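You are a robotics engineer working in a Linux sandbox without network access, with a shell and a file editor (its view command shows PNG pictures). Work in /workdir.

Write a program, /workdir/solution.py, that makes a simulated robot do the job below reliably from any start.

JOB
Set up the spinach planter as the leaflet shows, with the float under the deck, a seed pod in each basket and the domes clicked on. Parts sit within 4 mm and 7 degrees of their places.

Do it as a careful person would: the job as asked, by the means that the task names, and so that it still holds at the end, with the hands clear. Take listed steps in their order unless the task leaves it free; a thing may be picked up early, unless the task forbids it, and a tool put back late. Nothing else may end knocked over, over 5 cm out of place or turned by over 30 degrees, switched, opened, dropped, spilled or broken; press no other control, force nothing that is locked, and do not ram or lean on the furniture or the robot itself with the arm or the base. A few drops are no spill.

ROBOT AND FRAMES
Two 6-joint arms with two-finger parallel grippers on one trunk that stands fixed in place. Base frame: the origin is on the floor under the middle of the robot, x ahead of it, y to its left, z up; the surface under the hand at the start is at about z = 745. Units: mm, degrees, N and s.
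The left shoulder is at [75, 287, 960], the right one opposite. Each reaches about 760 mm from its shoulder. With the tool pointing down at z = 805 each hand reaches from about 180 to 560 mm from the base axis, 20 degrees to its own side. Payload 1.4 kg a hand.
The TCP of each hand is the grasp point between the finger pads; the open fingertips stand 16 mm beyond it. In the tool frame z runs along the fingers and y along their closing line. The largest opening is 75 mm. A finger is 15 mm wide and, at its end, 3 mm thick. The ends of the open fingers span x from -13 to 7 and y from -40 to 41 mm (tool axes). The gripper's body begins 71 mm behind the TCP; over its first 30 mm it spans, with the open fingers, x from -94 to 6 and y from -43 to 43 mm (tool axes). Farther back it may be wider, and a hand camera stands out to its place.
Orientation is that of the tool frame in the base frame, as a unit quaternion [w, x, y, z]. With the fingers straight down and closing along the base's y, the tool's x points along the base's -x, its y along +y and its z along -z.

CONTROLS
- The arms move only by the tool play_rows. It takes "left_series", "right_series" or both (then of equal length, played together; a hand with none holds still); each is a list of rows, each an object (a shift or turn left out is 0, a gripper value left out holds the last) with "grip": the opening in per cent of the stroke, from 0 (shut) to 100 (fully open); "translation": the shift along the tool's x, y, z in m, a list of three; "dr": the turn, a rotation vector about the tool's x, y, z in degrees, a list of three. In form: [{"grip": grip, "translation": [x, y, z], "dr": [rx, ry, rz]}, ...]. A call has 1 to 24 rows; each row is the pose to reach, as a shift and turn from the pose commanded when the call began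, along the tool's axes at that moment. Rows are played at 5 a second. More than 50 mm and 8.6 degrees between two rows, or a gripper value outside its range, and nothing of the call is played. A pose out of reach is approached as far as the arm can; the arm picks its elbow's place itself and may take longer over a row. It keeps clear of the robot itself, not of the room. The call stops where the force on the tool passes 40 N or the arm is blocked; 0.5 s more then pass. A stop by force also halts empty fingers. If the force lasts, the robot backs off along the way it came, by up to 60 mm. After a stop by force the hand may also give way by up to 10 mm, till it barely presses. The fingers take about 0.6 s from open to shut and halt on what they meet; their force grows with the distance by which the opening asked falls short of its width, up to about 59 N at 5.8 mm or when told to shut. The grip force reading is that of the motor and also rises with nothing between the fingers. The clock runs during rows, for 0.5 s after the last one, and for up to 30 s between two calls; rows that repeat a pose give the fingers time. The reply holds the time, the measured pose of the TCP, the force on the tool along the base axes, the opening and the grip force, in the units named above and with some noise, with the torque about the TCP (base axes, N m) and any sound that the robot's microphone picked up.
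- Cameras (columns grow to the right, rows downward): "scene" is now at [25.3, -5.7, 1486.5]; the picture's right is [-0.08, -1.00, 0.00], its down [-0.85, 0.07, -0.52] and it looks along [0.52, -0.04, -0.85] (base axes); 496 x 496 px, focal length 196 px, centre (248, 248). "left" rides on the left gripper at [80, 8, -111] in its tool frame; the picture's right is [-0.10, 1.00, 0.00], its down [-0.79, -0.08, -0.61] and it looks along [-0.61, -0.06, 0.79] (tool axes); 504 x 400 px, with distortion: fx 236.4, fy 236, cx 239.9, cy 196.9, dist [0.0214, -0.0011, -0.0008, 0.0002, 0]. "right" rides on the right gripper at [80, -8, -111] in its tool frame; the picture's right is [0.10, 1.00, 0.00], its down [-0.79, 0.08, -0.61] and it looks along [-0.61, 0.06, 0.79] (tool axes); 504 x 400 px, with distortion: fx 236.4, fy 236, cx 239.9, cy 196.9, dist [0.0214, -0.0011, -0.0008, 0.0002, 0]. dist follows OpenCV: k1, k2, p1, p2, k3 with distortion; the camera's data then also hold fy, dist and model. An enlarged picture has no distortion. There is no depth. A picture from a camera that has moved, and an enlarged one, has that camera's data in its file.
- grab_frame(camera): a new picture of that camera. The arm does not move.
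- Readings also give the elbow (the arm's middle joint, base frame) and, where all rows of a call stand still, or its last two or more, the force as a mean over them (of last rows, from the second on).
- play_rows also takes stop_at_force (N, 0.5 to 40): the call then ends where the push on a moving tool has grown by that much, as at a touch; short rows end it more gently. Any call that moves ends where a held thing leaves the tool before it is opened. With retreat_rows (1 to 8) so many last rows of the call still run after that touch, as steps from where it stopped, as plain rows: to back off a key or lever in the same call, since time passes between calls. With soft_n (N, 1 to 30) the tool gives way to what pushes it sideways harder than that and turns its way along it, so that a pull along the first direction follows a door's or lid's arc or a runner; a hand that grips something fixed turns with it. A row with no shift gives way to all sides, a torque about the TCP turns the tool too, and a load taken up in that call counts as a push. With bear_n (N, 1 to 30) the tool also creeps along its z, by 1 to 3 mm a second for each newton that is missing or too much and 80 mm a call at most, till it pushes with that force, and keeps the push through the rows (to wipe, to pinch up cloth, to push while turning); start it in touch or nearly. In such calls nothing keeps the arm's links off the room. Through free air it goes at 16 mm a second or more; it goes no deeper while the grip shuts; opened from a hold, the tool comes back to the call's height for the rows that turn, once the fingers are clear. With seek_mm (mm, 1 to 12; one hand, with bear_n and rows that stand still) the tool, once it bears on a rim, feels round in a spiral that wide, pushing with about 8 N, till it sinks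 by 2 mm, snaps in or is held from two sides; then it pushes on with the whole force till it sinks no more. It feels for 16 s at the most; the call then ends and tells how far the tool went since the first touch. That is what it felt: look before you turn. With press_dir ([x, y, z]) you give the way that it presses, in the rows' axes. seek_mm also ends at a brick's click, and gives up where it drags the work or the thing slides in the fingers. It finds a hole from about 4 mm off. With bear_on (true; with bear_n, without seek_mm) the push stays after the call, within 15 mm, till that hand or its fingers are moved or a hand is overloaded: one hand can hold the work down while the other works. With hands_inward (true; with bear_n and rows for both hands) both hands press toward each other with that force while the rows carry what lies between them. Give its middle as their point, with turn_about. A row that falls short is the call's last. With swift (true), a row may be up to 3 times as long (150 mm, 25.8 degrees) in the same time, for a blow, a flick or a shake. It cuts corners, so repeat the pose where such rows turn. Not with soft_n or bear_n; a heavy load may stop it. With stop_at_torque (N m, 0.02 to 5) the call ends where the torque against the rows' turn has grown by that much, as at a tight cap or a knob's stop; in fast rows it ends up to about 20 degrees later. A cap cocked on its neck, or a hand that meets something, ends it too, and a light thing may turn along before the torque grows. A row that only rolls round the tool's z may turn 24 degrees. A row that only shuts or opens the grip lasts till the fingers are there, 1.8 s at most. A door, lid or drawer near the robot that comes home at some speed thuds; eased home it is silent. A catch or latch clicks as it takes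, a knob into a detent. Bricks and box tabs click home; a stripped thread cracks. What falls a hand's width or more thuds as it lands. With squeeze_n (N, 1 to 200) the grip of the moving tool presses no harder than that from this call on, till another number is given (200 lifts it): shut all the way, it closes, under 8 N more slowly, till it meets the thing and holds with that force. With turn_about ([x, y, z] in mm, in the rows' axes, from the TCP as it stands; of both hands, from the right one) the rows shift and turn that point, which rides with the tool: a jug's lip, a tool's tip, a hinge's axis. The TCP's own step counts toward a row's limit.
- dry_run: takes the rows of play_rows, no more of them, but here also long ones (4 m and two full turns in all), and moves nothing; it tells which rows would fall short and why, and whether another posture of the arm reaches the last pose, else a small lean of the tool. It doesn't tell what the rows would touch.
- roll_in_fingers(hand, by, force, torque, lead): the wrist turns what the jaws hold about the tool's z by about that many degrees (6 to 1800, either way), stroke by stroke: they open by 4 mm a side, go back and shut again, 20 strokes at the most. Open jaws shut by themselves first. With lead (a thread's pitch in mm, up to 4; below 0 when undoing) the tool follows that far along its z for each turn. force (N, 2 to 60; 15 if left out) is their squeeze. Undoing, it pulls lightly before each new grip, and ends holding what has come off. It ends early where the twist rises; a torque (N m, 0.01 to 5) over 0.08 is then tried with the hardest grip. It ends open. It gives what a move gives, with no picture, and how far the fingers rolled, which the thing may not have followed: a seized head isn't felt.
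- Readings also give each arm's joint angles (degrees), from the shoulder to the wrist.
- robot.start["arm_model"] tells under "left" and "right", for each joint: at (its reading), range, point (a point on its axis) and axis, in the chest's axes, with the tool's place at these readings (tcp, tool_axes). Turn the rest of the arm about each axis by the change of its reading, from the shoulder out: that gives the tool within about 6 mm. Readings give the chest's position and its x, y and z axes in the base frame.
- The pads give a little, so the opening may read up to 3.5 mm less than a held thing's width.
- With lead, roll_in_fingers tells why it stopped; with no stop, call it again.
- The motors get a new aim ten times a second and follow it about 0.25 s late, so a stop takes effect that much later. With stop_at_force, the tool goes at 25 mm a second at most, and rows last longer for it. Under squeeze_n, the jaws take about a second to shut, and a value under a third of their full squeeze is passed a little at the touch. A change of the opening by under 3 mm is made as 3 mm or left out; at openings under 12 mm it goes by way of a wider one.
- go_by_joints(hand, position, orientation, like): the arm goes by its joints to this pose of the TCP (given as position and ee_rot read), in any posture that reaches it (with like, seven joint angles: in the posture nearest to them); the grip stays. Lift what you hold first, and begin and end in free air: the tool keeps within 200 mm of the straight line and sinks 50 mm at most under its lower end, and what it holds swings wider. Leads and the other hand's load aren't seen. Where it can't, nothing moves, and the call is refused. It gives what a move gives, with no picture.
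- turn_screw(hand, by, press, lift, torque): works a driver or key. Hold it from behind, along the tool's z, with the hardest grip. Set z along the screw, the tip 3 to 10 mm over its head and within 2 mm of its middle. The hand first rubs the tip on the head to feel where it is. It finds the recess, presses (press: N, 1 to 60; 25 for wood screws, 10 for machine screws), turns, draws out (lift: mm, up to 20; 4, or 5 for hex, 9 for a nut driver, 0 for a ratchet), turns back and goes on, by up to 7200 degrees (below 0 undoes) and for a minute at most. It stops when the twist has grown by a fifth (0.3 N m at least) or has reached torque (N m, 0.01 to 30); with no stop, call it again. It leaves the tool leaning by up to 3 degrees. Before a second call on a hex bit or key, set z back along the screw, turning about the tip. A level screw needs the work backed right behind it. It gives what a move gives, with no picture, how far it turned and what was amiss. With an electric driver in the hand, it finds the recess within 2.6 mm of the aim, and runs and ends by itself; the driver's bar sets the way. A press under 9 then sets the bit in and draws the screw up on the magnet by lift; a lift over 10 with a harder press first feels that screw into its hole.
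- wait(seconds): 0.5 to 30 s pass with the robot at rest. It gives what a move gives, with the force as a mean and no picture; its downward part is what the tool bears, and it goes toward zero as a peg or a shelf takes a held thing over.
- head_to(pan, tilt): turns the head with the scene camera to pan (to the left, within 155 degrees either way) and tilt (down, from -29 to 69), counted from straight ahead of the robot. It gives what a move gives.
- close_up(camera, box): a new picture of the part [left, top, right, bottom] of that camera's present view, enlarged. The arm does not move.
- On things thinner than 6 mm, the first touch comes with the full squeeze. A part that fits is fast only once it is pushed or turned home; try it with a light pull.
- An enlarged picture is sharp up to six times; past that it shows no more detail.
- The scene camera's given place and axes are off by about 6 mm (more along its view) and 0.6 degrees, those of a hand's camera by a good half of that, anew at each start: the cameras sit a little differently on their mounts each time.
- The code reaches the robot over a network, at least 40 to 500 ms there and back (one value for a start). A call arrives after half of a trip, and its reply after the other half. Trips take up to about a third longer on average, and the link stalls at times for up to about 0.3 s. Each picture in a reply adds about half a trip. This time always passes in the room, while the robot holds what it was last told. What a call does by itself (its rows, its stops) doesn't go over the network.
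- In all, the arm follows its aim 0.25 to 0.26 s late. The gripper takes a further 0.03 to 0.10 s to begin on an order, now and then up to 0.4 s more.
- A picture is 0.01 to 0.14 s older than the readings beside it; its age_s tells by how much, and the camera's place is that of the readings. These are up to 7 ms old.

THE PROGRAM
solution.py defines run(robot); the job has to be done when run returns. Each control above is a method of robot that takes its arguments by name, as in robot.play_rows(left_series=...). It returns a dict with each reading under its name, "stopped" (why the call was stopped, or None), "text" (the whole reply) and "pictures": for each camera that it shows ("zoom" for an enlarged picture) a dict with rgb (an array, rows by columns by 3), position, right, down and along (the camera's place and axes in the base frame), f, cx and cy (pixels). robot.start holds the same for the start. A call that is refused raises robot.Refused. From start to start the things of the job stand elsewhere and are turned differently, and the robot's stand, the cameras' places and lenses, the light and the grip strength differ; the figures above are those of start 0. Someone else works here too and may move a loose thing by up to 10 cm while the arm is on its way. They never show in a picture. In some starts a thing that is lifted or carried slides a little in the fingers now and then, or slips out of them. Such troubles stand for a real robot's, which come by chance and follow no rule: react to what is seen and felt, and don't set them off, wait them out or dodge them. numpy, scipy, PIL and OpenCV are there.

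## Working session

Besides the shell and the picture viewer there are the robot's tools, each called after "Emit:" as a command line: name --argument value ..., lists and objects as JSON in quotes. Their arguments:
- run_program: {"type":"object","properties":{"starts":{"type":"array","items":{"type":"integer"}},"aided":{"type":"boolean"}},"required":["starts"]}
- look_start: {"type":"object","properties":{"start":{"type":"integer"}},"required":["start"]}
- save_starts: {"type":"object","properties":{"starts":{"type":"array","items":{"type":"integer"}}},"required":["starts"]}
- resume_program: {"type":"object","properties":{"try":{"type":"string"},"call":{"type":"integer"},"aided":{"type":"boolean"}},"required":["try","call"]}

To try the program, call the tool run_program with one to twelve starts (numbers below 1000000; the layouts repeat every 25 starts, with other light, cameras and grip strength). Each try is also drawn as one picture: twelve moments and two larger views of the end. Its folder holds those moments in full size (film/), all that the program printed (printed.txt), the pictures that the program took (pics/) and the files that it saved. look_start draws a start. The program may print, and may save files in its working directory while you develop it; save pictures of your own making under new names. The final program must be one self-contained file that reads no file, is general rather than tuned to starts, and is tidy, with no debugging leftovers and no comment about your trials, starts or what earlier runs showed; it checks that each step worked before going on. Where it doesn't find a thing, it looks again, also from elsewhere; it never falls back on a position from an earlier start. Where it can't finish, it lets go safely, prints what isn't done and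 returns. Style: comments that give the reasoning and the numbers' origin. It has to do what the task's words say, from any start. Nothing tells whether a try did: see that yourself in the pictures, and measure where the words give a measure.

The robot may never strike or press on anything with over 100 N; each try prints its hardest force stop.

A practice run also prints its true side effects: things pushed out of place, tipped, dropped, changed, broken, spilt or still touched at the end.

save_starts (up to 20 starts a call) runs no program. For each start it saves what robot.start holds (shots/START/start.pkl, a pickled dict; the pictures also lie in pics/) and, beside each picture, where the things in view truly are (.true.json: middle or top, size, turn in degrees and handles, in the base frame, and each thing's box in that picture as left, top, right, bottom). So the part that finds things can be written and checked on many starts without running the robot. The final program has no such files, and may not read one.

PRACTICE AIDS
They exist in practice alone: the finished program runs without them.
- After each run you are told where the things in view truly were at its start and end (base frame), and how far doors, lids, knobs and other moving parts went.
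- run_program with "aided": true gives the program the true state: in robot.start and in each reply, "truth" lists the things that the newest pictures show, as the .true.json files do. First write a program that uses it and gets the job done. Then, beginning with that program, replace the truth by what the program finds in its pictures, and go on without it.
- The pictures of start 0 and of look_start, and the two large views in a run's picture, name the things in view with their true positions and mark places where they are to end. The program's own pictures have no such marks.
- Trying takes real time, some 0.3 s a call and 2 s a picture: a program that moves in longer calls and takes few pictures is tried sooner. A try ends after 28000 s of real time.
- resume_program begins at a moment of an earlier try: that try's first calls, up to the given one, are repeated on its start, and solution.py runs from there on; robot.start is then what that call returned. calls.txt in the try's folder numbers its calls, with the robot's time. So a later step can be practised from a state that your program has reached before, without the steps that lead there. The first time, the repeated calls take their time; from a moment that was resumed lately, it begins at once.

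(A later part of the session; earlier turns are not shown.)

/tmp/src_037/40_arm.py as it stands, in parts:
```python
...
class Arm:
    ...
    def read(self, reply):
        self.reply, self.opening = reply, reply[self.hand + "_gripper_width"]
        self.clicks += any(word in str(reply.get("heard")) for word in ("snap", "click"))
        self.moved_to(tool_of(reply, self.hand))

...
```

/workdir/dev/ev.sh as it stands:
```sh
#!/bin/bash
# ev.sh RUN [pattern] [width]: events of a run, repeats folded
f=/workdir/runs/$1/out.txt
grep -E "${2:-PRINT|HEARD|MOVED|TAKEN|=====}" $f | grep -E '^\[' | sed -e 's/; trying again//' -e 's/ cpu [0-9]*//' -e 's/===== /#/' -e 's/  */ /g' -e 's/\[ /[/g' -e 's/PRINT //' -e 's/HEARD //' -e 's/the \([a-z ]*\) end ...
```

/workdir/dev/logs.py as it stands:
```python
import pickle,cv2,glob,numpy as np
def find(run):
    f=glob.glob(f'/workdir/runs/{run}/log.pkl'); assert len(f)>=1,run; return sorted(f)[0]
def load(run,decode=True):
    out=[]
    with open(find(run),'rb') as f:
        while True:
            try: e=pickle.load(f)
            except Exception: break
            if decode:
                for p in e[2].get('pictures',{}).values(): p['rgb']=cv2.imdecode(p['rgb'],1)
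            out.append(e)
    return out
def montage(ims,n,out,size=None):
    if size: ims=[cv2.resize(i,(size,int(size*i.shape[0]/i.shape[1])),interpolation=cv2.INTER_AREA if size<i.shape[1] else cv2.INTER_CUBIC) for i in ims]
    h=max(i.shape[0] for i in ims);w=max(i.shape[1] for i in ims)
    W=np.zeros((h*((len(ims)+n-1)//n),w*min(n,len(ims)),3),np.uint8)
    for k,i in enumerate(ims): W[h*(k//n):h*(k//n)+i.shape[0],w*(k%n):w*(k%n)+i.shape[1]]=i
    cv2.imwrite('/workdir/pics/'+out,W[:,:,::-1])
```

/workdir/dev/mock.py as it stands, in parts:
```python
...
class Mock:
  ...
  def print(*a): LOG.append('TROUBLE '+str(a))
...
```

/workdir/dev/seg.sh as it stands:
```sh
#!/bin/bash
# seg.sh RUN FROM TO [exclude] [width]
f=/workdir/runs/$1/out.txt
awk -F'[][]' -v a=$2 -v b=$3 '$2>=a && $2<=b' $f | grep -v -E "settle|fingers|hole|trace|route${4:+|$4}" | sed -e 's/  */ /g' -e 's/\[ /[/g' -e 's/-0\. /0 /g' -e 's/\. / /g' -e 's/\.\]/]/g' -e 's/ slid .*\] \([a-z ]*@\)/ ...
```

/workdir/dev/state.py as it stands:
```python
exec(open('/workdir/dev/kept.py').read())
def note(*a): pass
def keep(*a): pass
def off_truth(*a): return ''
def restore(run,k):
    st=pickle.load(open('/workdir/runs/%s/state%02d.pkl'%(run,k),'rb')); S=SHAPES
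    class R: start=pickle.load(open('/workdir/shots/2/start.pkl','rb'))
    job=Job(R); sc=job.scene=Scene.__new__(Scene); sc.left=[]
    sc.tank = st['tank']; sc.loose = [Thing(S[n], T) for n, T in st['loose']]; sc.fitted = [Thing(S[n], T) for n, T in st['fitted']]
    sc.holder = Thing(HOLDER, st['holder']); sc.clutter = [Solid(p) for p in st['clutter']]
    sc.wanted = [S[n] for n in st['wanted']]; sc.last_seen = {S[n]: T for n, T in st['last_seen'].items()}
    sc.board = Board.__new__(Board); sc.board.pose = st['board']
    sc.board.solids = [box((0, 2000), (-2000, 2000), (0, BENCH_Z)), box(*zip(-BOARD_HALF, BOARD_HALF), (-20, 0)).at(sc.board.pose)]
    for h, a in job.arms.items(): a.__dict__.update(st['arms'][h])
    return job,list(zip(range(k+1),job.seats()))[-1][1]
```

Emit:
run_program --starts '[21,44,45,46,47,48,49,69,70,71,72,73]' --aided true

```text
start 21: the program ran to its end; ended at 1845 s after 1039 calls; force stops 0; side effects: none; picture: runs/038_start21/film.png
truly, at the start (base frame, mm): water float middle [630.0, -383.0, 792.0], turned 101.0 degrees; planter deck middle [516.0, 20.0, 775.0], turned -90.0 degrees; net basket middle [565.0, 427.0, 762.0], turned -139.0 degrees; spinach seed pod middle [489.0, 438.0, 776.0], turned -44.0 degrees; net basket middle [322.0, 279.0, 772.0], turned -4.0 degrees; spinach seed pod middle [547.0, 248.0, 788.0], turned 75.0 degrees; net basket middle [484.0, 250.0, 784.0], turned -73.0 degrees; spinach seed pod middle [660.0, 298.0, 788.0], turned 25.0 degrees; net basket middle [467.0, 341.0, 784.0], turned -39.0 degrees; spinach seed pod middle [558.0, 334.0, 788.0], turned -13.0 degrees; lamp post middle [616.0, -228.0, 857.0], turned -90.0 degrees; lamp post middle [616.0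, -302.0, 857.0], turned -90.0 degrees; grow light bar middle [611.0, 20.0, 776.0], turned -90.0 degrees; grow dome middle [392.0, -238.0, 774.0], turned 92.0 degrees; grow dome middle [363.0, -334.0, 774.0], turned 76.0 degrees; grow dome middle [538.0, -329.0, 774.0], turned 74.0 degrees
truly, at the end (base frame, mm): water float middle [420.0, -100.0, 808.0], turned -161.0 degrees; planter deck middle [419.0, 13.0, 827.0], turned -89.0 degrees; net basket middle [416.0, 120.0, 822.0], turned 118.0 degrees; spinach seed pod middle [319.0, -309.0, 763.0], turned 79.0 degrees; net basket middle [418.0, 8.0, 822.0], turned -18.0 degrees; spinach seed pod middle [418.0, 64.0, 830.0], turned 32.0 degrees; net basket middle [418.0, 64.0, 822.0], turned -55.0 degrees; spinach seed pod middle [417.0, 121.0, 830.0], turned -19.0 degrees; net basket middle [311.0, -309.0, 762.0], turned 135.0 degrees; spinach seed pod middle [418.0, 8.0, 830.0], turned -62.0 degrees; lamp post middle [616.0, -228.0, 857.0], turned -90.0 degrees; lamp post middle [616.0, -302.0, 857.0], turned -90.0 degrees; grow light bar middle [611.0, 20.0, 776.0], turned -90.0 degrees; grow dome middle [386.0, -308.0, 774.0], turned -44.0 degrees; grow dome middle [416.0, 120.0, 861.0], turned 95.0 degrees; grow dome middle [418.0, 64.0, 861.0], turned 106.0 degrees
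the pod is not where it was seen; trying again
the pod is not where it was seen; trying again
the pod is not where it was seen; trying again
the pod is not where it was seen; trying again
the pod is not where it was seen; trying again
the pod is not where it was seen; trying again
the dome is not seen where the fingers should have it; trying again
Giving up: a dome is still not in its place.
Not done: dome, post, post, light bar

start 44: the program ran to its end; ended at 1046 s after 618 calls; force stops 0; side effects: none; picture: runs/038_start44/film.png
truly, at the start (base frame, mm): water float middle [472.0, -284.0, 804.0], turned 167.0 degrees; planter deck middle [466.0, 20.0, 775.0], turned -90.0 degrees; net basket middle [391.0, 357.0, 784.0], turned -7.0 degrees; spinach seed pod middle [505.0, 366.0, 788.0], turned -107.0 degrees; net basket middle [274.0, 291.0, 772.0], turned 165.0 degrees; spinach seed pod middle [500.0, 438.0, 776.0], turned -88.0 degrees; net basket middle [348.0, 428.0, 772.0], turned -53.0 degrees; spinach seed pod middle [323.0, 362.0, 788.0], turned -56.0 degrees; net basket middle [577.0, 349.0, 784.0], turned 89.0 degrees; spinach seed pod middle [626.0, 270.0, 776.0], turned -27.0 degrees; lamp post middle [566.0, -302.0, 857.0], turned -90.0 degrees; grow light bar middle [561.0, 20.0, 776.0], turned -90.0 degrees; grow dome middle [334.0, -243.0, 774.0], turned 122.0 degrees; grow dome middle [491.0, -378.0, 769.0], turned -10.0 degrees; grow dome middle [421.0, -225.0, 774.0], turned -90.0 degrees; grow dome middle [367.0, -326.0, 774.0], turned -36.0 degrees
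truly, at the end (base frame, mm): water float middle [365.0, -95.0, 808.0], turned -163.0 degrees; planter deck middle [366.0, 20.0, 827.0], turned -90.0 degrees; net basket middle [365.0, 15.0, 822.0], turned -35.0 degrees; spinach seed pod middle [366.0, 71.0, 830.0], turned 178.0 degrees; net basket middle [366.0, 71.0, 822.0], turned 150.0 degrees; spinach seed pod middle [365.0, 14.0, 830.0], turned -115.0 degrees; net basket middle [365.0, -41.0, 822.0], turned -69.0 degrees; spinach seed pod middle [365.0, -41.0, 830.0], turned -70.0 degrees; net basket middle [366.0, 128.0, 822.0], turned 90.0 degrees; spinach seed pod middle [365.0, 127.0, 830.0], turned -12.0 degrees; lamp post middle [366.0, -144.0, 877.0], turned -60.0 degrees; lamp post middle [366.0, 184.0, 877.0], turned -31.0 degrees; grow light bar middle [366.0, 20.0, 972.0], turned -90.0 degrees; grow dome middle [365.0, 15.0, 861.0], turned 150.0 degrees; grow dome middle [366.0, 128.0, 861.0], turned 123.0 degrees; grow dome middle [365.0, -41.0, 861.0], turned -61.0 degrees
The planter is set up.

start 45: the program ran to its end; ended at 1050 s after 639 calls; force stops 0; side effects: none; picture: runs/038_start45/film.png
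truly, at the start (base frame, mm): water float middle [580.0, -350.0, 804.0], turned -88.0 degrees; planter deck middle [466.0, 20.0, 775.0], turned -90.0 degrees; net basket middle [310.0, 257.0, 784.0], turned 111.0 degrees; spinach seed pod middle [540.0, 360.0, 788.0], turned -5.0 degrees; net basket middle [505.0, 275.0, 784.0], turned 100.0 degrees; spinach seed pod middle [581.0, 420.0, 776.0], turned 86.0 degrees; net basket middle [378.0, 251.0, 784.0], turned 163.0 degrees; spinach seed pod middle [653.0, 362.0, 757.0], turned 89.0 degrees; net basket middle [419.0, 416.0, 772.0], turned 32.0 degrees; spinach seed pod middle [482.0, 411.0, 776.0], turned 114.0 degrees; lamp post middle [566.0, -228.0, 857.0], turned -90.0 degrees; lamp post middle [566.0, -302.0, 857.0], turned -90.0 degrees; grow light bar middle [561.0, 20.0, 776.0], turned -90.0 degrees; grow dome middle [511.0, -350.0, 774.0], turned -127.0 degrees; grow dome middle [398.0, -302.0, 774.0], turned -100.0 degrees; grow dome middle [339.0, -379.0, 768.0], turned -17.0 degrees
truly, at the end (base frame, mm): water float middle [365.0, -94.0, 808.0], turned -28.0 degrees; planter deck middle [366.0, 20.0, 827.0], turned -90.0 degrees; net basket middle [367.0, 15.0, 822.0], turned 79.0 degrees; spinach seed pod middle [367.0, 16.0, 830.0], turned -66.0 degrees; net basket middle [366.0, 128.0, 822.0], turned 121.0 degrees; spinach seed pod middle [368.0, 72.0, 830.0], turned 12.0 degrees; net basket middle [367.0, 72.0, 822.0], turned 134.0 degrees; spinach seed pod middle [366.0, 127.0, 830.0], turned -13.0 degrees; net basket middle [367.0, -40.0, 822.0], turned -118.0 degrees; spinach seed pod middle [367.0, -41.0, 830.0], turned 101.0 degrees; lamp post middle [366.0, -144.0, 877.0],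 turned -60.0 degrees; lamp post middle [366.0, 184.0, 877.0], turned -29.0 degrees; grow light bar middle [365.0, 20.0, 972.0], turned -90.0 degrees; grow dome middle [367.0, 15.0, 861.0], turned -80.0 degrees; grow dome middle [367.0, 72.0, 861.0], turned -70.0 degrees; grow dome middle [366.0, 128.0, 861.0], turned 117.0 degrees
the basket is no longer under the hand; trying again
The planter is set up.

start 46: the program ran to its end; ended at 1016 s after 643 calls; force stops 0; side effects: none; picture: runs/038_start46/film.png
truly, at the start (base frame, mm): water float middle [630.0, -383.0, 792.0], turned 101.0 degrees; planter deck middle [516.0, 20.0, 775.0], turned -90.0 degrees; net basket middle [565.0, 427.0, 762.0], turned -139.0 degrees; spinach seed pod middle [489.0, 438.0, 776.0], turned -44.0 degrees; net basket middle [322.0, 279.0, 772.0], turned -4.0 degrees; spinach seed pod middle [547.0, 248.0, 788.0], turned 75.0 degrees; net basket middle [484.0, 250.0, 784.0], turned -73.0 degrees; spinach seed pod middle [660.0, 298.0, 788.0], turned 25.0 degrees; net basket middle [467.0, 341.0, 784.0], turned -39.0 degrees; spinach seed pod middle [558.0, 334.0, 788.0], turned -13.0 degrees; lamp post middle [616.0, -228.0, 857.0], turned -90.0 degrees; lamp post middle [616.0, -302.0, 857.0], turned -90.0 degrees; grow light bar middle [611.0, 20.0, 776.0], turned -90.0 degrees; grow dome middle [392.0, -238.0, 774.0], turned 92.0 degrees; grow dome middle [363.0, -334.0, 774.0], turned 76.0 degrees; grow dome middle [538.0, -329.0, 774.0], turned 74.0 degrees
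truly, at the end (base frame, mm): water float middle [416.0, -94.0, 808.0], turned 165.0 degrees; planter deck middle [416.0, 20.0, 827.0], turned -90.0 degrees; net basket middle [417.0, 127.0, 822.0], turned 123.0 degrees; spinach seed pod middle [417.0, -41.0, 830.0], turned -73.0 degrees; net basket middle [417.0, 16.0, 822.0], turned -1.0 degrees; spinach seed pod middle [417.0, 15.0, 830.0], turned 43.0 degrees; net basket middle [416.0, 72.0, 822.0], turned -59.0 degrees; spinach seed pod middle [417.0, 126.0, 830.0], turned -49.0 degrees; net basket middle [417.0, -41.0, 822.0], turned -45.0 degrees; spinach seed pod middle [415.0, 72.0, 830.0], turned -42.0 degrees; lamp post middle [416.0, -144.0, 877.0], turned -60.0 degrees; lamp post middle [416.0, 184.0, 877.0], turned -60.0 degrees; grow light bar middle [415.0, 20.0, 972.0], turned -90.0 degrees; grow dome middle [417.0, 16.0, 861.0], turned 107.0 degrees; grow dome middle [417.0, 127.0, 861.0], turned 108.0 degrees; grow dome middle [417.0, -41.0, 861.0], turned 102.0 degrees
the float is not where it was seen; trying again
The planter is set up.

start 47: the program ran to its end; ended at 1070 s after 658 calls; force stops 0; side effects: none; picture: runs/038_start47/film.png
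truly, at the start (base frame, mm): water float middle [552.0, -348.0, 804.0], turned -20.0 degrees; planter deck middle [516.0, -30.0, 775.0], turned -90.0 degrees; net basket middle [690.0, 324.0, 772.0], turned -88.0 degrees; spinach seed pod middle [409.0, 229.0, 788.0], turned -166.0 degrees; net basket middle [529.0, 386.0, 772.0], turned -40.0 degrees; spinach seed pod middle [612.0, 277.0, 788.0], turned 166.0 degrees; net basket middle [354.0, 216.0, 784.0], turned -99.0 degrees; spinach seed pod middle [538.0, 273.0, 788.0], turned 92.0 degrees; net basket middle [384.0, 306.0, 784.0], turned 34.0 degrees; spinach seed pod middle [499.0, 224.0, 788.0], turned -42.0 degrees; lamp post middle [616.0, -278.0, 857.0], turned -90.0 degrees; lamp post middle [616.0, -352.0, 857.0], turned -90.0 degrees; grow light bar middle [611.0, -30.0, 776.0], turned -90.0 degrees; grow dome middle [463.0, -424.0, 769.0], turned -100.0 degrees; grow dome middle [372.0, -327.0, 774.0], turned 17.0 degrees; grow dome middle [451.0, -297.0, 774.0], turned -88.0 degrees
truly, at the end (base frame, mm): water float middle [417.0, -145.0, 808.0], turned -5.0 degrees; planter deck middle [416.0, -29.0, 827.0], turned -90.0 degrees; net basket middle [416.0, 77.0, 822.0], turned -176.0 degrees; spinach seed pod middle [416.0, -34.0, 830.0], turned -166.0 degrees; net basket middle [416.0, -34.0, 822.0], turned -52.0 degrees; spinach seed pod middle [415.0, 77.0, 830.0], turned 155.0 degrees; net basket middle [416.0, 23.0, 822.0], turned -69.0 degrees; spinach seed pod middle [416.0, -92.0, 830.0], turned -162.0 degrees; net basket middle [416.0, -91.0, 822.0], turned -43.0 degrees; spinach seed pod middle [416.0, 22.0, 830.0], turned -13.0 degrees; lamp post middle [416.0, -194.0,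 877.0], turned -89.0 degrees; lamp post middle [416.0, 134.0, 877.0], turned -45.0 degrees; grow light bar middle [415.0, -30.0, 972.0], turned -90.0 degrees; grow dome middle [416.0, 77.0, 861.0], turned 26.0 degrees; grow dome middle [416.0, 23.0, 861.0], turned 18.0 degrees; grow dome middle [416.0, -34.0, 861.0], turned -88.0 degrees
The planter is set up.

start 48: the program ran to its end; ended at 949 s after 607 calls; force stops 0; side effects: none; picture: runs/038_start48/film.png
truly, at the start (base frame, mm): water float middle [430.0, -275.0, 804.0], turned -133.0 degrees; planter deck middle [416.0, -30.0, 775.0], turned -90.0 degrees; net basket middle [308.0, 364.0, 772.0], turned -122.0 degrees; spinach seed pod middle [364.0, 289.0, 788.0], turned 152.0 degrees; net basket middle [391.0, 365.0, 772.0], turned -94.0 degrees; spinach seed pod middle [589.0, 239.0, 776.0], turned 91.0 degrees; net basket middle [287.0, 289.0, 784.0], turned 8.0 degrees; spinach seed pod middle [427.0, 204.0, 788.0], turned -124.0 degrees; net basket middle [560.0, 333.0, 784.0], turned 12.0 degrees; spinach seed pod middle [474.0, 387.0, 757.0], turned 176.0 degrees; lamp post middle [516.0, -278.0, 857.0], turned -90.0 degrees; lamp post middle [516.0, -352.0, 857.0], turned -90.0 degrees; grow light bar middle [511.0, -30.0, 776.0], turned -90.0 degrees; grow dome middle [385.0, -439.0, 762.0], turned -83.0 degrees; grow dome middle [264.0, -430.0, 768.0], turned -33.0 degrees; grow dome middle [479.0, -431.0, 768.0], turned -116.0 degrees
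truly, at the end (base frame, mm): water float middle [315.0, -145.0, 808.0], turned -89.0 degrees; planter deck middle [316.0, -29.0, 827.0], turned -90.0 degrees; net basket middle [315.0, -91.0, 822.0], turned -152.0 degrees; spinach seed pod middle [316.0, -90.0, 830.0], turned 133.0 degrees; net basket middle [316.0, -35.0, 822.0], turned -124.0 degrees; spinach seed pod middle [316.0, 22.0, 830.0], turned 32.0 degrees; net basket middle [316.0, 21.0, 822.0], turned -23.0 degrees; spinach seed pod middle [316.0, -34.0, 830.0], turned -111.0 degrees; net basket middle [316.0, 78.0, 822.0], turned 21.0 degrees; spinach seed pod middle [316.0, 79.0, 830.0], turned -19.0 degrees; lamp post middle [316.0, -194.0, 877.0], turned -45.0 degrees; lamp post middle [316.0, 134.0, 877.0], turned -30.0 degrees; grow light bar middle [316.0, -30.0, 972.0], turned -90.0 degrees; grow dome middle [316.0, 21.0, 861.0], turned 66.0 degrees; grow dome middle [316.0, 78.0, 861.0], turned -169.0 degrees; grow dome middle [315.0, -91.0, 861.0], turned -50.0 degrees
The planter is set up.

start 49: the program ran to its end; ended at 1306 s after 676 calls; force stops 0; side effects: none; picture: runs/038_start49/film.png
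truly, at the start (base frame, mm): water float middle [531.0, -495.0, 792.0], turned 168.0 degrees; planter deck middle [516.0, -80.0, 775.0], turned -90.0 degrees; net basket middle [359.0, 148.0, 784.0], turned -173.0 degrees; spinach seed pod middle [571.0, 168.0, 788.0], turned 50.0 degrees; net basket middle [364.0, 251.0, 784.0], turned 126.0 degrees; spinach seed pod middle [577.0, 243.0, 788.0], turned -163.0 degrees; net basket middle [467.0, 165.0, 784.0], turned -56.0 degrees; spinach seed pod middle [640.0, 185.0, 788.0], turned 50.0 degrees; net basket middle [640.0, 257.0, 784.0], turned -121.0 degrees; spinach seed pod middle [492.0, 327.0, 776.0], turned 34.0 degrees; lamp post middle [616.0, -328.0, 857.0], turned -90.0 degrees; lamp post middle [616.0, -402.0, 857.0], turned -90.0 degrees; grow light bar middle [619.0, -118.0, 776.0], turned -98.0 degrees; grow dome middle [447.0, -348.0, 774.0], turned 72.0 degrees; grow dome middle [394.0, -482.0, 768.0], turned 51.0 degrees; grow dome middle [581.0, -532.0, 762.0], turned 90.0 degrees
truly, at the end (base frame, mm): water float middle [416.0, -196.0, 808.0], turned 152.0 degrees; planter deck middle [416.0, -81.0, 827.0], turned -90.0 degrees; net basket middle [417.0, -143.0, 822.0], turned -171.0 degrees; spinach seed pod middle [418.0, -30.0, 830.0], turned 35.0 degrees; net basket middle [415.0, -85.0, 822.0], turned 129.0 degrees; spinach seed pod middle [415.0, -85.0, 830.0], turned 78.0 degrees; net basket middle [417.0, -31.0, 822.0], turned -73.0 degrees; spinach seed pod middle [417.0, 27.0, 830.0], turned -39.0 degrees; net basket middle [417.0, 27.0, 822.0], turned 160.0 degrees; spinach seed pod middle [418.0, -142.0, 830.0], turned 21.0 degrees; lamp post middle [416.0, -244.0, 877.0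], turned -60.0 degrees; lamp post middle [416.0, 84.0, 877.0], turned -15.0 degrees; grow light bar middle [416.0, -79.0, 972.0], turned -90.0 degrees; grow dome middle [415.0, -85.0, 861.0], turned 101.0 degrees; grow dome middle [417.0, 27.0, 861.0], turned -168.0 degrees; grow dome middle [417.0, -143.0, 861.0], turned -91.0 degrees
the dome is not seen where the fingers should have it; trying again
The planter is set up.

start 69: the program ran to its end; ended at 267 s after 223 calls; force stops 0; side effects: none; picture: runs/038_start69/film.png
truly, at the start (base frame, mm): water float middle [472.0, -284.0, 804.0], turned 167.0 degrees; planter deck middle [466.0, 20.0, 775.0], turned -90.0 degrees; net basket middle [391.0, 357.0, 784.0], turned -7.0 degrees; net basket middle [274.0, 291.0, 772.0], turned 165.0 degrees; spinach seed pod middle [500.0, 438.0, 776.0], turned -88.0 degrees; net basket middle [348.0, 428.0, 772.0], turned -53.0 degrees; spinach seed pod middle [323.0, 362.0, 788.0], turned -56.0 degrees; net basket middle [577.0, 349.0, 784.0], turned 89.0 degrees; spinach seed pod middle [626.0, 270.0, 776.0], turned -28.0 degrees; lamp post middle [566.0, -228.0, 857.0], turned -90.0 degrees; lamp post middle [566.0, -302.0, 857.0], turned -90.0 degrees; grow light bar middle [561.0, 20.0, 776.0], turned -90.0 degrees; grow dome middle [334.0, -243.0, 774.0], turned 122.0 degrees; grow dome middle [491.0, -378.0, 769.0], turned -10.0 degrees; grow dome middle [421.0, -225.0, 774.0], turned -90.0 degrees; grow dome middle [367.0, -326.0, 774.0], turned -36.0 degrees
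truly, at the end (base frame, mm): water float middle [366.0, -96.0, 808.0], turned -163.0 degrees; planter deck middle [366.0, 21.0, 827.0], turned -90.0 degrees; net basket middle [391.0, 357.0, 784.0], turned -7.0 degrees; spinach seed pod middle [505.0, 366.0, 788.0], turned -107.0 degrees; net basket middle [274.0, 291.0, 772.0], turned 165.0 degrees; spinach seed pod middle [500.0, 438.0, 776.0], turned -88.0 degrees; net basket middle [348.0, 428.0, 772.0], turned -53.0 degrees; spinach seed pod middle [323.0, 362.0, 788.0], turned -56.0 degrees; net basket middle [577.0, 349.0, 784.0], turned 89.0 degrees; spinach seed pod middle [626.0, 270.0, 776.0], turned -28.0 degrees; lamp post middle [566.0, -228.0, 857.0], turned -90.0 degrees; lamp post middle [566.0, -302.0, 857.0], turned -90.0 degrees; grow light bar middle [561.0, 20.0, 776.0], turned -90.0 degrees; grow dome middle [334.0, -243.0, 774.0], turned 122.0 degrees; grow dome middle [491.0, -378.0, 769.0], turned -10.0 degrees; grow dome middle [421.0, -225.0, 774.0], turned -90.0 degrees
trying again
the tank is not in sight; trying again
the tank is not in sight; trying again
the tank is not in sight; trying again
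the tank is not in sight; trying again
the tank is not in sight; trying again
the tank is not in sight; trying again
the tank is not in sight; trying again
the tank is not in sight; trying again
the tank is not in sight; trying again
the tank is not in sight; trying again
the tank is not in sight; trying again
Giving up: a deck is still not in its place.
Not done: deck, basket, pod, dome, basket, pod, dome, basket, pod, dome, basket, pod, dome, post, post, light bar

start 70: the program ran to its end; ended at 1166 s after 642 calls; force stops 0; side effects: none; picture: runs/038_start70/film.png
truly, at the start (base frame, mm): water float middle [580.0, -350.0, 804.0], turned -88.0 degrees; planter deck middle [466.0, 20.0, 775.0], turned -90.0 degrees; net basket middle [310.0, 257.0, 784.0], turned 111.0 degrees; spinach seed pod middle [540.0, 360.0, 788.0], turned -5.0 degrees; net basket middle [505.0, 275.0, 784.0], turned 100.0 degrees; spinach seed pod middle [581.0, 420.0, 776.0], turned 86.0 degrees; net basket middle [378.0, 251.0, 784.0], turned 163.0 degrees; spinach seed pod middle [653.0, 362.0, 757.0], turned 89.0 degrees; net basket middle [419.0, 416.0, 772.0], turned 32.0 degrees; spinach seed pod middle [482.0, 411.0, 776.0], turned 114.0 degrees; lamp post middle [566.0, -228.0, 857.0], turned -90.0 degrees; lamp post middle [566.0, -302.0, 857.0], turned -90.0 degrees; grow light bar middle [561.0, 20.0, 776.0], turned -90.0 degrees; grow dome middle [511.0, -350.0, 774.0], turned -127.0 degrees; grow dome middle [398.0, -302.0, 774.0], turned -100.0 degrees; grow dome middle [339.0, -379.0, 768.0], turned -17.0 degrees
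truly, at the end (base frame, mm): water float middle [366.0, -96.0, 808.0], turned 1.0 degrees; planter deck middle [367.0, 21.0, 827.0], turned -90.0 degrees; net basket middle [367.0, 71.0, 822.0], turned 80.0 degrees; spinach seed pod middle [365.0, 15.0, 830.0], turned -78.0 degrees; net basket middle [366.0, 16.0, 822.0], turned 70.0 degrees; spinach seed pod middle [368.0, 71.0, 830.0], turned -4.0 degrees; net basket middle [368.0, 129.0, 822.0], turned 105.0 degrees; spinach seed pod middle [368.0, 129.0, 830.0], turned -5.0 degrees; net basket middle [366.0, -40.0, 822.0], turned -114.0 degrees; spinach seed pod middle [366.0, -40.0, 830.0], turned 123.0 degrees; lamp post middle [366.0, -144.0, 877.0], turned -60.0 degrees; lamp post middle [366.0, 184.0, 877.0], turned -30.0 degrees; grow light bar middle [366.0, 20.0, 972.0], turned -90.0 degrees; grow dome middle [366.0, 16.0, 861.0], turned -81.0 degrees; grow dome middle [367.0, 71.0, 861.0], turned 7.0 degrees; grow dome middle [368.0, 129.0, 861.0], turned 118.0 degrees
the basket is no longer under the hand; trying again
The planter is set up.

start 71: the program ran to its end; ended at 1528 s after 808 calls; force stops 1, the hardest at 40 N; side effects: none; picture: runs/038_start71/film.png
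truly, at the start (base frame, mm): water float middle [630.0, -383.0, 792.0], turned 101.0 degrees; planter deck middle [516.0, 20.0, 775.0], turned -90.0 degrees; net basket middle [565.0, 427.0, 762.0], turned -139.0 degrees; spinach seed pod middle [489.0, 438.0, 776.0], turned -44.0 degrees; net basket middle [322.0, 279.0, 772.0], turned -4.0 degrees; spinach seed pod middle [547.0, 248.0, 788.0], turned 75.0 degrees; net basket middle [484.0, 250.0, 784.0], turned -73.0 degrees; spinach seed pod middle [660.0, 298.0, 788.0], turned 25.0 degrees; net basket middle [467.0, 341.0, 784.0], turned -39.0 degrees; spinach seed pod middle [558.0, 334.0, 788.0], turned -13.0 degrees; lamp post middle [616.0, -302.0, 857.0], turned -90.0 degrees; grow light bar middle [611.0, 20.0, 776.0], turned -90.0 degrees; grow dome middle [392.0, -238.0, 774.0], turned 92.0 degrees; grow dome middle [363.0, -334.0, 774.0], turned 76.0 degrees; grow dome middle [538.0, -329.0, 774.0], turned 74.0 degrees; grow dome middle [463.0, -256.0, 774.0], turned -134.0 degrees
truly, at the end (base frame, mm): water float middle [416.0, -95.0, 808.0], turned 161.0 degrees; planter deck middle [416.0, 20.0, 827.0], turned -90.0 degrees; net basket middle [416.0, 127.0, 822.0], turned 119.0 degrees; spinach seed pod middle [415.0, -41.0, 830.0], turned -71.0 degrees; net basket middle [415.0, -41.0, 822.0], turned -4.0 degrees; spinach seed pod middle [414.0, 71.0, 830.0], turned 49.0 degrees; net basket middle [415.0, 71.0, 822.0], turned -42.0 degrees; spinach seed pod middle [416.0, 127.0, 830.0], turned -37.0 degrees; net basket middle [416.0, 13.0, 822.0], turned -46.0 degrees; spinach seed pod middle [416.0, 13.0, 830.0], turned -63.0 degrees; lamp post middle [415.0, -144.0, 877.0], turned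 -54.0 degrees; lamp post middle [416.0, 184.0, 877.0], turned -44.0 degrees; grow light bar middle [416.0, 20.0, 972.0], turned -90.0 degrees; grow dome middle [415.0, -41.0, 861.0], turned 109.0 degrees; grow dome middle [416.0, 127.0, 861.0], turned 96.0 degrees; grow dome middle [416.0, 13.0, 861.0], turned 73.0 degrees
the pod sits askew in the fingers; trying again
the dome has tipped in the fingers; trying again
right arm: stopped in row 1 (right hand): the force on the tool passed its limit at 40 N (the readings are from after the stop); the commanded pose is now the measured one; trying again
The planter is set up.

start 72: the program ran to its end; ended at 1141 s after 653 calls; force stops 0; side effects: none; picture: runs/038_start72/film.png
truly, at the start (base frame, mm): water float middle [552.0, -348.0, 804.0], turned -20.0 degrees; planter deck middle [516.0, -30.0, 775.0], turned -90.0 degrees; net basket middle [690.0, 324.0, 772.0], turned -88.0 degrees; spinach seed pod middle [409.0, 229.0, 788.0], turned -166.0 degrees; net basket middle [529.0, 386.0, 772.0], turned -40.0 degrees; spinach seed pod middle [612.0, 277.0, 788.0], turned 166.0 degrees; net basket middle [354.0, 216.0, 784.0], turned -99.0 degrees; spinach seed pod middle [538.0, 273.0, 788.0], turned 92.0 degrees; net basket middle [384.0, 306.0, 784.0], turned 34.0 degrees; spinach seed pod middle [499.0, 224.0, 788.0], turned -42.0 degrees; lamp post middle [616.0, -278.0, 857.0], turned -90.0 degrees; lamp post middle [616.0, -352.0, 857.0], turned -90.0 degrees; grow light bar middle [611.0, -30.0, 776.0], turned -90.0 degrees; grow dome middle [462.0, -425.0, 769.0], turned -100.0 degrees; grow dome middle [372.0, -327.0, 774.0], turned 17.0 degrees; grow dome middle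 [451.0, -297.0, 774.0], turned -88.0 degrees
truly, at the end (base frame, mm): water float middle [416.0, -144.0, 808.0], turned 40.0 degrees; planter deck middle [416.0, -29.0, 827.0], turned -90.0 degrees; net basket middle [417.0, 79.0, 822.0], turned -179.0 degrees; spinach seed pod middle [416.0, -35.0, 830.0], turned -166.0 degrees; net basket middle [416.0, 22.0, 822.0], turned -57.0 degrees; spinach seed pod middle [416.0, 78.0, 830.0], turned 150.0 degrees; net basket middle [417.0, -34.0, 822.0], turned -55.0 degrees; spinach seed pod middle [417.0, -90.0, 830.0], turned -164.0 degrees; net basket middle [417.0, -89.0, 822.0], turned -73.0 degrees; spinach seed pod middle [416.0, 23.0, 830.0], turned -47.0 degrees; lamp post middle [416.0, -194.0, 877.0], turned -89.0 degrees; lamp post middle [416.0, 134.0, 877.0], turned -45.0 degrees; grow light bar middle [416.0, -30.0, 972.0], turned -90.0 degrees; grow dome middle [417.0, 79.0, 861.0], turned 22.0 degrees; grow dome middle [416.0, 22.0, 861.0], turned 16.0 degrees; grow dome middle [417.0, -34.0, 861.0], turned -89.0 degrees
the basket is no longer under the hand; trying again
The planter is set up.

start 73: the program ran to its end; ended at 1098 s after 647 calls; force stops 0; side effects: none; picture: runs/038_start73/film.png
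truly, at the start (base frame, mm): water float middle [430.0, -275.0, 804.0], turned -133.0 degrees; planter deck middle [416.0, -30.0, 775.0], turned -90.0 degrees; net basket middle [308.0, 364.0, 772.0], turned -122.0 degrees; spinach seed pod middle [364.0, 289.0, 788.0], turned 152.0 degrees; net basket middle [391.0, 365.0, 772.0], turned -94.0 degrees; spinach seed pod middle [589.0, 239.0, 776.0], turned 91.0 degrees; net basket middle [287.0, 289.0, 784.0], turned 8.0 degrees; spinach seed pod middle [427.0, 204.0, 788.0], turned -125.0 degrees; net basket middle [560.0, 333.0, 784.0], turned 12.0 degrees; spinach seed pod middle [474.0, 387.0, 757.0], turned 176.0 degrees; lamp post middle [516.0, -278.0, 857.0], turned -90.0 degrees; lamp post middle [516.0, -352.0, 857.0], turned -90.0 degrees; grow light bar middle [511.0, -30.0, 776.0], turned -90.0 degrees; grow dome middle [385.0, -439.0, 762.0], turned -83.0 degrees; grow dome middle [264.0, -430.0, 768.0], turned -33.0 degrees; grow dome middle [479.0, -431.0, 768.0], turned -116.0 degrees
truly, at the end (base frame, mm): water float middle [315.0, -146.0, 808.0], turned -103.0 degrees; planter deck middle [316.0, -30.0, 827.0], turned -90.0 degrees; net basket middle [316.0, -91.0, 822.0], turned -148.0 degrees; spinach seed pod middle [316.0, -92.0, 830.0], turned 138.0 degrees; net basket middle [315.0, -35.0, 822.0], turned -123.0 degrees; spinach seed pod middle [316.0, 21.0, 830.0], turned 34.0 degrees; net basket middle [317.0, 21.0, 822.0], turned -22.0 degrees; spinach seed pod middle [314.0, -35.0, 830.0], turned -141.0 degrees; net basket middle [314.0, 78.0, 822.0], turned 13.0 degrees; spinach seed pod middle [314.0, 78.0, 830.0], turned -17.0 degrees; lamp post middle [316.0, -194.0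, 877.0], turned -60.0 degrees; lamp post middle [316.0, 134.0, 877.0], turned -30.0 degrees; grow light bar middle [317.0, -30.0, 972.0], turned -90.0 degrees; grow dome middle [314.0, 78.0, 861.0], turned -53.0 degrees; grow dome middle [316.0, -91.0, 861.0], turned 9.0 degrees; grow dome middle [315.0, -35.0, 861.0], turned 65.0 degrees
the dome has tipped in the fingers; trying again
The planter is set up.
```

```bash
cd /workdir && for s in 21 69 71 46 49 73; do echo "--- $s"; dev/ev.sh 038_start$s "" 110 | cut -c1-1800; done
```

```text
--- 21
[320] #9 pod | [326] the pod is not where it was seen | [462] #10 dome | [496] snap | [500] #11 dome | [541] snap | [545] #12 dome | [581] snap | [586] #13 dome | [655] the dome is not seen where the fingers should have it | [1035] Giving up: a dome is still not in its place. | [1035]  | 
--- 69
[85] #1 deck | [157] the tank is not in sight | [223] Giving up: a deck is still not in its place. | [223]  | 
--- 71
[55] #0 float | [69] slid [-1. -3.9 3.5] t1 | [328] #9 pod | [345] slid [-1.5 2.6 2.5] t3 | [346] the pod sits askew | [389] #10 dome | [433] snap | [437] #11 dome | [490] snap | [494] #12 dome | [508] slid [-0.8 2.9 5.5] t0 | [508] the dome has tipped | [533] None stopped in row 1 (right hand): the force on the tool passed its limit at 40 N (the readings are fro | [533] right arm: stopped in row 1 (right hand): the force on the tool passed its limit at 40 N (the readings a | [661] snap | [666] #13 dome | [703] snap | [775] #16 light bar | [808] The planter is set up. | 
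--- 46
[52] #0 float | [59] the float is not where it was seen | [355] #10 dome | [397] snap | [401] #11 dome | [451] snap | [455] #12 dome | [497] snap | [502] #13 dome | [538] snap | [610] #16 light bar | [643] The planter is set up. | 
--- 49
[360] #10 dome | [405] snap | [410] #11 dome | [451] snap | [456] #12 dome | [489] snap | [493] #13 dome | [508] the dome is not seen where the fingers should have it | [576] snap | [644] #16 light bar | [676] The planter is set up. | 
--- 73
[49] #0 float | [63] slid [0.3 1.1 2.2] t0 | [349] #10 dome | [364] slid [3.7 -0.3 -6.3] t1 | [364] the dome has tipped | [415] snap | [419] #11 dome | [456] snap | [460] #12 dome | [495] snap | [499] #13 dome | [535] snap | [602] #16 light bar | [647] The planter is set up. | 
```

```bash
cd /workdir && tail -60 runs/038_start69/out.txt | cut -c1-170 | head -50; cat runs/038_start69/printed.txt | head -20
```

```text
[166] PRINT the tank is not in sight; trying again
[167] trace 70.0 0.56 0.31 170 [ 0.3  1.1  0.   0.  -0.  -0.1]
[168] long [(0.84, ([372.,  14.]), 0), (0.43, ([372.,  14.]), -3), (0.42, ([370.,  14.]), 3), (0.29, ([360.,  12.]), 6)]
[169] PRINT the tank is not in sight; trying again
[170] trace 70.0 0.56 0.31 171 [ 0.3  1.   0.   0.  -0.  -0.1]
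[171] long [(0.84, ([372.,  14.]), 0), (0.43, ([372.,  14.]), -3), (0.42, ([370.,  14.]), 3), (0.29, ([362.,  12.]), 6)]
[172] PRINT the tank is not in sight; trying again
[173] trace 70.0 0.56 0.3 169 [ 0.3  1.   0.   0.  -0.  -0.1]
[174] long [(0.84, ([372.,  14.]), 0), (0.43, ([372.,  14.]), -3), (0.42, ([370.,  14.]), 3), (0.29, ([360.,  12.]), 6)]
[175] PRINT the tank is not in sight; trying again
[176] trace 70.0 0.56 0.31 170 [ 0.3  1.1  0.   0.  -0.  -0.1]
[177] long [(0.84, ([372.,  14.]), 0), (0.43, ([372.,  14.]), -3), (0.42, ([370.,  14.]), 3), (0.29, ([362.,  12.]), 6)]
[178] PRINT the tank is not in sight; trying again
[179] trace 70.0 0.56 0.31 171 [ 0.3  1.   0.   0.  -0.  -0.1]
[180] long [(0.85, ([372.,  14.]), 0), (0.43, ([372.,  14.]), -3), (0.42, ([370.,  14.]), 3), (0.29, ([360.,  12.]), 6)]
[181] PRINT the tank is not in sight; trying again
[182] trace 70.0 0.56 0.31 170 [ 0.3  1.1  0.   0.  -0.  -0.1]
[183] long [(0.84, ([372.,  14.]), 0), (0.43, ([372.,  14.]), -3), (0.42, ([370.,  14.]), 3), (0.29, ([362.,  12.]), 6)]
[184] PRINT the tank is not in sight; trying again
[185] trace 70.0 0.56 0.31 171 [ 0.3  1.1  0.   0.  -0.  -0.1]
[186] long [(0.85, ([372.,  14.]), 0), (0.43, ([372.,  14.]), -3), (0.42, ([370.,  14.]), 3), (0.29, ([360.,  12.]), 6)]
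[187] PRINT the tank is not in sight; trying again
[188] trace 70.0 0.56 0.31 170 [ 0.3  1.1  0.   0.  -0.  -0.1]
[189] long [(0.85, ([372.,  14.]), 0), (0.43, ([372.,  14.]), -3), (0.42, ([370.,  14.]), 3), (0.29, ([362.,  12.]), 6)]
[190] PRINT the tank is not in sight; trying again
[191] trace 70.0 0.56 0.31 171 [ 0.3  1.   0.   0.  -0.  -0.1]
[192] long [(0.85, ([372.,  14.]), 0), (0.43, ([372.,  14.]), -3), (0.42, ([370.,  14.]), 3), (0.3, ([360.,  12.]), 6)]
[193] PRINT the tank is not in sight; trying again
[194] trace 70.0 0.56 0.31 170 [ 0.3  1.   0.   0.  -0.  -0.1]
[195] long [(0.85, ([372.,  14.]), 0), (0.43, ([372.,  14.]), -3), (0.42, ([370.,  14.]), 3), (0.29, ([388.,  14.]), 6)]
[196] PRINT the tank is not in sight; trying again
[197] trace 70.0 0.56 0.3 169 [ 0.3  1.   0.   0.  -0.  -0.1]
[198] long [(0.84, ([372.,  14.]), 0), (0.43, ([372.,  14.]), -3), (0.42, ([370.,  14.]), 3), (0.29, ([362.,  12.]), 6)]
[199] PRINT the tank is not in sight; trying again
[200] trace 70.0 0.56 0.31 171 [ 0.3  1.1  0.   0.  -0.  -0.1]
[201] long [(0.85, ([372.,  14.]), 0), (0.43, ([372.,  14.]), -3), (0.42, ([370.,  14.]), 3), (0.29, ([388.,  14.]), 6)]
[202] PRINT the tank is not in sight; trying again
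[203] trace 70.0 0.56 0.31 171 [ 0.3  1.   0.   0.  -0.  -0.1]
[204] long [(0.84, ([372.,  14.]), 0), (0.43, ([372.,  14.]), -3), (0.42, ([370.,  14.]), 3), (0.29, ([360.,  12.]), 6)]
[205] PRINT the tank is not in sight; trying again
[206] trace 70.0 0.56 0.31 171 [ 0.3  1.1  0.   0.  -0.  -0.1]
[207] long [(0.84, ([372.,  14.]), 0), (0.43, ([372.,  14.]), -3), (0.42, ([370.,  14.]), 3), (0.29, ([362.,  12.]), 6)]
[208] PRINT the tank is not in sight; trying again
[209] trace 70.0 0.56 0.31 171 [ 0.3  1.   0.   0.  -0.  -0.1]
[210] long [(0.85, ([372.,  14.]), 0), (0.43, ([372.,  14.]), -3), (0.42, ([370.,  14.]), 3), (0.29, ([360.,  12.]), 6)]
[211] PRINT the tank is not in sight; trying again
[212] trace 70.0 0.56 0.31 169 [ 0.3  1.1  0.   0.  -0.  -0.1]
[213] long [(0.85, ([372.,  14.]), 0), (0.43, ([372.,  14.]), -3), (0.42, ([370.,  14.]), 3), (0.29, ([360.,  12.]), 6)]
[214] PRINT the tank is not in sight; trying again
[215] trace 70.0 0.56 0.31 169 [ 0.3  1.1  0.   0.  -0.  -0.1]
trying again
the tank is not in sight; trying again
the tank is not in sight; trying again
the tank is not in sight; trying again
the tank is not in sight; trying again
the tank is not in sight; trying again
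the tank is not in sight; trying again
the tank is not in sight; trying again
the tank is not in sight; trying again
the tank is not in sight; trying again
the tank is not in sight; trying again
the tank is not in sight; trying again
Giving up: a deck is still not in its place.
Not done: deck, basket, pod, dome, basket, pod, dome, basket, pod, dome, basket, pod, dome, post, post, light bar
```

```bash
cd /workdir && dev/seg.sh 038_start69 0 160 "" 130 | grep -E "trace|long|PRINT|=====|bearings|held|lower|calib|tank" | head -50; grep -E "^\[[0-9]+\] trace" runs/038_start69/out.txt | head -30 | cut -c1-80; ls runs/038_start69/pics | tail -4; cat > /tmp/q1.py <<'E'
exec(open('/workdir/dev/state.py').read())
L=load('038_start69',False)
job,seat=restore('038_start69',1)
sc=job.scene
n=max(i for i,e in enumerate(L) if e[2].get('pictures') and i<172)
for i in range(n-3,n+1):
    p=list(L[i][2]['pictures'].values())[0]; print(i,p['f'])
E
python3 /tmp/q1.py; cat dev/base.py
```

```text
[6] long [(0.71, ([370., 12]), 0), (0.42, ([368., 12]), 3), (0.37, ([372., 12]), -3), (0.28, ([352., 14]), -6)]
[7] long [(0.97, ([472., 14]), 0), (0.86, ([474., 12]), 3), (0.78, ([474., 14]), -3), (0.56, ([470., 14]), 6)]
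[7] long [(0.89, ([570., 14]), 0), (0.53, ([568., 14]), 3), (0.49, ([564., 14]), -3), (0.36, ([578., 14]), 6)]
[12] calib left 317 0.96 0.81 [-15.9 15.9 -0.3 1.2 2.2 -0.6]
[14] calib left 308 0.84 0.59 [3.6 5.4 -3.6 0.4 0.3 -0.4]
[16] calib left 330 0.93 0.64 [-1.3 1.9 -2.2 0.1 0.2 0 ]
[18] calib left 293 0.98 0.94 [0.7 -1 1.2 0 0 -0.2]
[21] calib left 304 0.82 0.57 [1.2 0.5 0.8 0 0.1 -0.1]
[23] calib left 251 0.87 0.52 [-0.3 -1.1 0.7 0 0 0 ]
[26] calib left 296 0.87 0.5 [0.6 -0.6 -0.4 -0.1 -0.1 0 ]
[33] calib right 343 0.95 0.76 [-11.9 -4.9 -5.1 -1.6 2.9 -1.2]
[35] calib right 316 0.76 0.35 [-4.3 1.7 -3.4 -0.3 -0.1 -0.1]
[37] calib right 339 0.91 0.6 [0.1 -0.9 -1 -0.1 0.4 0.1]
[39] calib right 297 0.97 0.93 [-0.2 1.7 0.7 0 0 0.3]
[42] calib right 335 0.84 0.56 [0.3 -0.6 1 0 0.1 0.1]
[44] calib right 308 0.79 0.41 [-0.5 0.7 -0.9 0 0 0 ]
[46] calib right 311 0.94 0.73 [0.7 0.5 0.2 -0.1 0.1 -0.1]
[52] ===== 0 float cpu 26
[66] held 0.98 0.84 57 5.3 [-1.7 0.8 0.4 0.4 0.1 0 ] float@[431 -149 893] t1 ERR [0.2 1.5 0.9] t1
[70] bearings 0.89 0.58 131 [-1.4 -1.1 -0.1 0.2 0 0 ] float@[371 -103 879] t0 ERR [-0.3 0.1 -0.2] t0
[76] lower [2.4 0 ] [1.3, -0.1, 0.9] float@[372 -103 824] t0 ERR [-1.7 0.7 0 ] t0
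[79] lower [2.4 0.8] [0.0, 0.4, 1.4] float@[371 -101 816] t0 ERR [-1.4 0.4 -0.2] t0
[80] lower [1.2 -1.2] [-1.5, -1.2, 0.7] float@[373 -102 809] t0 ERR [-0.7 -0.6 -0.2] t1
[85] ===== 1 deck cpu 32
[99] held 0.9 0.71 145 0.4 [-0.6 -0.2 0.3 -0.1 -0.1 0 ] deck@[449 13 903] t0 ERR [-0.1 -0.4 1.6] t0
[100] held 0.83 0.45 110 0.5 [-0.2 0.2 -0.1 0 0 0 ] deck@[449 14 902] t0 ERR [-0.1 -0.1 1.2] t0
[109] held 0.95 0.79 108 0.6 [0.5 -0.1 -1 0 -0.1 -0.1] deck@[371 12 865] t0 ERR [0.2 0.3 0.1] t0
[116] held 0.95 0.82 110 0.2 [0.4 0.4 -0.6 0 0 0 ] deck@[369 13 866] t0 ERR [0.3 0.2 0.1] t0
[123] held 0.94 0.79 108 0.4 [0.2 0.1 -0.2 0 -0.1 -0.1] deck@[370 11 867] t0 ERR [-0.2 0.2 0.6] t0
[125] held 0.94 0.86 109 2.7 [0.2 -1 -1.3 0.1 0.1 -0.1] deck@[370 12 836] t0 ERR [0.8 0.4 -1.2] t0
[125] lower [1.5 -1.6] [0.9, 0.2, 0.4] deck@[369 12 837] t0 ERR [0.3 0.6 -0.1] t0
[132] held 0.85 0.56 94 0.6 [0.6 0.3 -1.6 0.1 0.1 0.1] deck@[374 13 838] t1 ERR [1.1 0.4 -0.4] t1
[139] held 0.92 0.85 102 0.6 [0.9 0.3 -2 0.1 0.1 0 ] deck@[373 13 837] t0 ERR [0.9 0.5 -0.9] t0
[146] held 0.89 0.81 96 0.8 [1.1 -0.1 -1.4 0 0.2 0.1] deck@[373 14 837] t0 ERR [0.6 0.4 -0.8] t0
[148] held 0.97 0.9 90 0.8 [1.2 0 -1.1 0 0.2 0 ] deck@[373 13 830] t0 ERR [0.5 0 -1.6] t0
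[148] lower [0.9 2.8] [-0.6, -0.6, 0.6] deck@[373 13 832] t0 ERR [-0.2 -0.1 -0.5] t0
[150] held 0.95 0.83 77 0.5 [0 -0.3 0 -0.1 0.1 -0.1] deck@[373 14 828] t0 ERR [0 0 -0.2] t1
[150] lower [1.3 1.1] [0.0, -1.0, 1.6] deck@[373 14 828] t0 ERR [0 0 -0.2] t1
[156] long [(0.84, ([372., 14]), 0), (0.43, ([372., 14]), -3), (0.42, ([370., 14]), 3), (0.29, ([362., 12]), 6)]
[157] PRINT the tank is not in sight; trying again
[159] long [(0.84, ([372., 14]), 0), (0.43, ([372., 14]), -3), (0.42, ([370., 14]), 3), (0.29, ([360., 12]), 6)]
[160] PRINT the tank is not in sight; trying again
[10] trace 16.0 0.83 0.56 168 [ 0.5  0.   0.  -0.  -0.   0.2]
[10] trace 38.0 0.93 0.85 169 [ 1.5  0.2  0.   0.  -0.  -0. ]
[28] trace 70.0 0.77 0.57 232 [-0.   0.1  0.   0.   0.  -0. ]
[31] trace 16.0 0.79 0.51 159 [-0.1 -0.1 -0.  -0.   0.   0. ]
[31] trace 38.0 0.8 0.62 145 [-0.  -0.3  0.   0.  -0.  -0. ]
[49] trace 70.0 0.75 0.55 227 [-0. -0.  0.  0.  0. -0.]
[52] trace 16.0 0.79 0.52 160 [ 0.  0. -0. -0.  0.  0.]
[52] trace 38.0 0.8 0.6 146 [-0.  -0.1  0.   0.  -0.   0. ]
[53] trace 70.0 0.76 0.56 230 [0. 0. 0. 0. 0. 0.]
[56] trace 16.0 0.81 0.55 164 [-0.  0. -0. -0.  0. -0.]
[56] trace 38.0 0.81 0.63 147 [-0.  0.  0.  0. -0. -0.]
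[67] trace 70.0 0.77 0.56 233 [ 0.1 -0.1  0.   0.  -0.  -0. ]
[75] trace 70.0 0.72 0.52 203 [ 0.2 -0.1  0.   0.  -0.   0. ]
[78] trace 70.0 0.66 0.43 164 [ 0.4 -0.   0.   0.  -0.   0.1]
[85] trace 70.0 0.76 0.57 230 [ 0.  -0.1  0.   0.   0.   0. ]
[86] trace 70.0 0.76 0.57 230 [ 0.  0.  0.  0.  0. -0.]
[89] trace 16.0 0.79 0.52 159 [ 0. -0. -0. -0.  0.  0.]
[89] trace 38.0 0.81 0.65 148 [-0. -0.  0.  0. -0.  0.]
[100] trace 70.0 0.78 0.59 225 [ 0. -0.  0.  0. -0. -0.]
[109] trace 70.0 0.75 0.57 128 [ 0.5  0.3  0.1  0.  -0.   0. ]
[116] trace 70.0 0.72 0.56 126 [ 0.6  0.   0.1  0.  -0.   0. ]
[123] trace 70.0 0.7 0.47 119 [ 0.5  0.4  0.1  0.  -0.   0. ]
[125] trace 70.0 0.77 0.64 110 [-0.  -0.2  0.  -0.  -0.  -0.1]
[132] trace 70.0 0.73 0.65 128 [-0.2 -0.3  0.  -0.  -0.   0.1]
[139] trace 70.0 0.73 0.6 128 [-0.5 -0.2  0.  -0.  -0.   0. ]
[146] trace 70.0 0.73 0.64 128 [-0.2 -0.3  0.  -0.  -0.   0.1]
[148] trace 70.0 0.71 0.41 122 [-0.2 -0.6  0.  -0.  -0.   0.1]
[150] trace 70.0 0.76 0.57 139 [-0.1 -0.5  0.  -0.  -0.   0.1]
[155] trace 70.0 0.56 0.31 169 [ 0.3  1.1  0.   0.  -0.  -0.1]
[158] trace 70.0 0.56 0.31 169 [ 0.3  1.1  0.   0.  -0.  -0.1]
250_zoom.json
250_zoom.png
251_zoom.json
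251_zoom.png
168 529.4
169 815.1
170 848.8
171 529.4
import sys,glob; sys.path.insert(0,'/workdir/dev')
from logs import *
for _f in sorted(glob.glob('/workdir/src/*.py')): exec(compile(open(_f).read(),_f,'exec'))
np.set_printoptions(precision=2,suppress=True,linewidth=200)
def rectify(v,origin,a,b,na,nb,s,grid=10):
    # picture of the plane origin + i*a + j*b ; s px per mm; centred
    J,I=np.mgrid[0:int(nb*s),0:int(na*s)]
    P=origin+((I/s-na/2)[...,None])*a+((J/s-nb/2)[...,None])*b
    uv=v.project(P).astype(np.float32)
    im=cv2.remap(v.rgb,uv[...,0],uv[...,1],cv2.INTER_CUBIC)
    for k in range(-int(na/2/grid),int(na/2/grid)+1):
        x=int(round((k*grid+na/2)*s)); cv2.line(im,(x,0),(x,8),(0,255,255),1)
        if k%2==0: cv2.putText(im,str(k*grid),(x-10,20),0,0.35,(0,255,255))
    for k in range(-int(nb/2/grid),int(nb/2/grid)+1):
        y=int(round((k*grid+nb/2)*s)); cv2.line(im,(0,y),(8,y),(0,255,255),1); cv2.putText(im,str(k*grid),(10,y+4),0,0.35,(0,255,255))
    return im
def draw(v,items,scale=2,crop=None,found=True):
    im=cv2.resize(v.rgb,None,fx=scale,fy=scale,interpolation=cv2.INTER_CUBIC)
    allp=[]
    for shape,T in items:
        t=Trace(v,shape,T)
        if len(t.points)==0: continue
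        off,f=t.search(2)
        for p,o,k in zip(t.pixels,off,f):
            c=(0,255,255) if k and abs(o)<1 else (255,0,255)
            cv2.circle(im,tuple(np.round(((p+0.5)*scale-0.5)*8).astype(int).tolist()),8,c,-1,cv2.LINE_AA,3)
        allp.append(t.pixels)
    if crop and allp:
        c=(np.vstack(allp).min(0)+np.vstack(allp).max(0))/2*scale
        im=cv2.getRectSubPix(im,(crop,crop),(float(round(c[0])),float(round(c[1]))))
    return im
```

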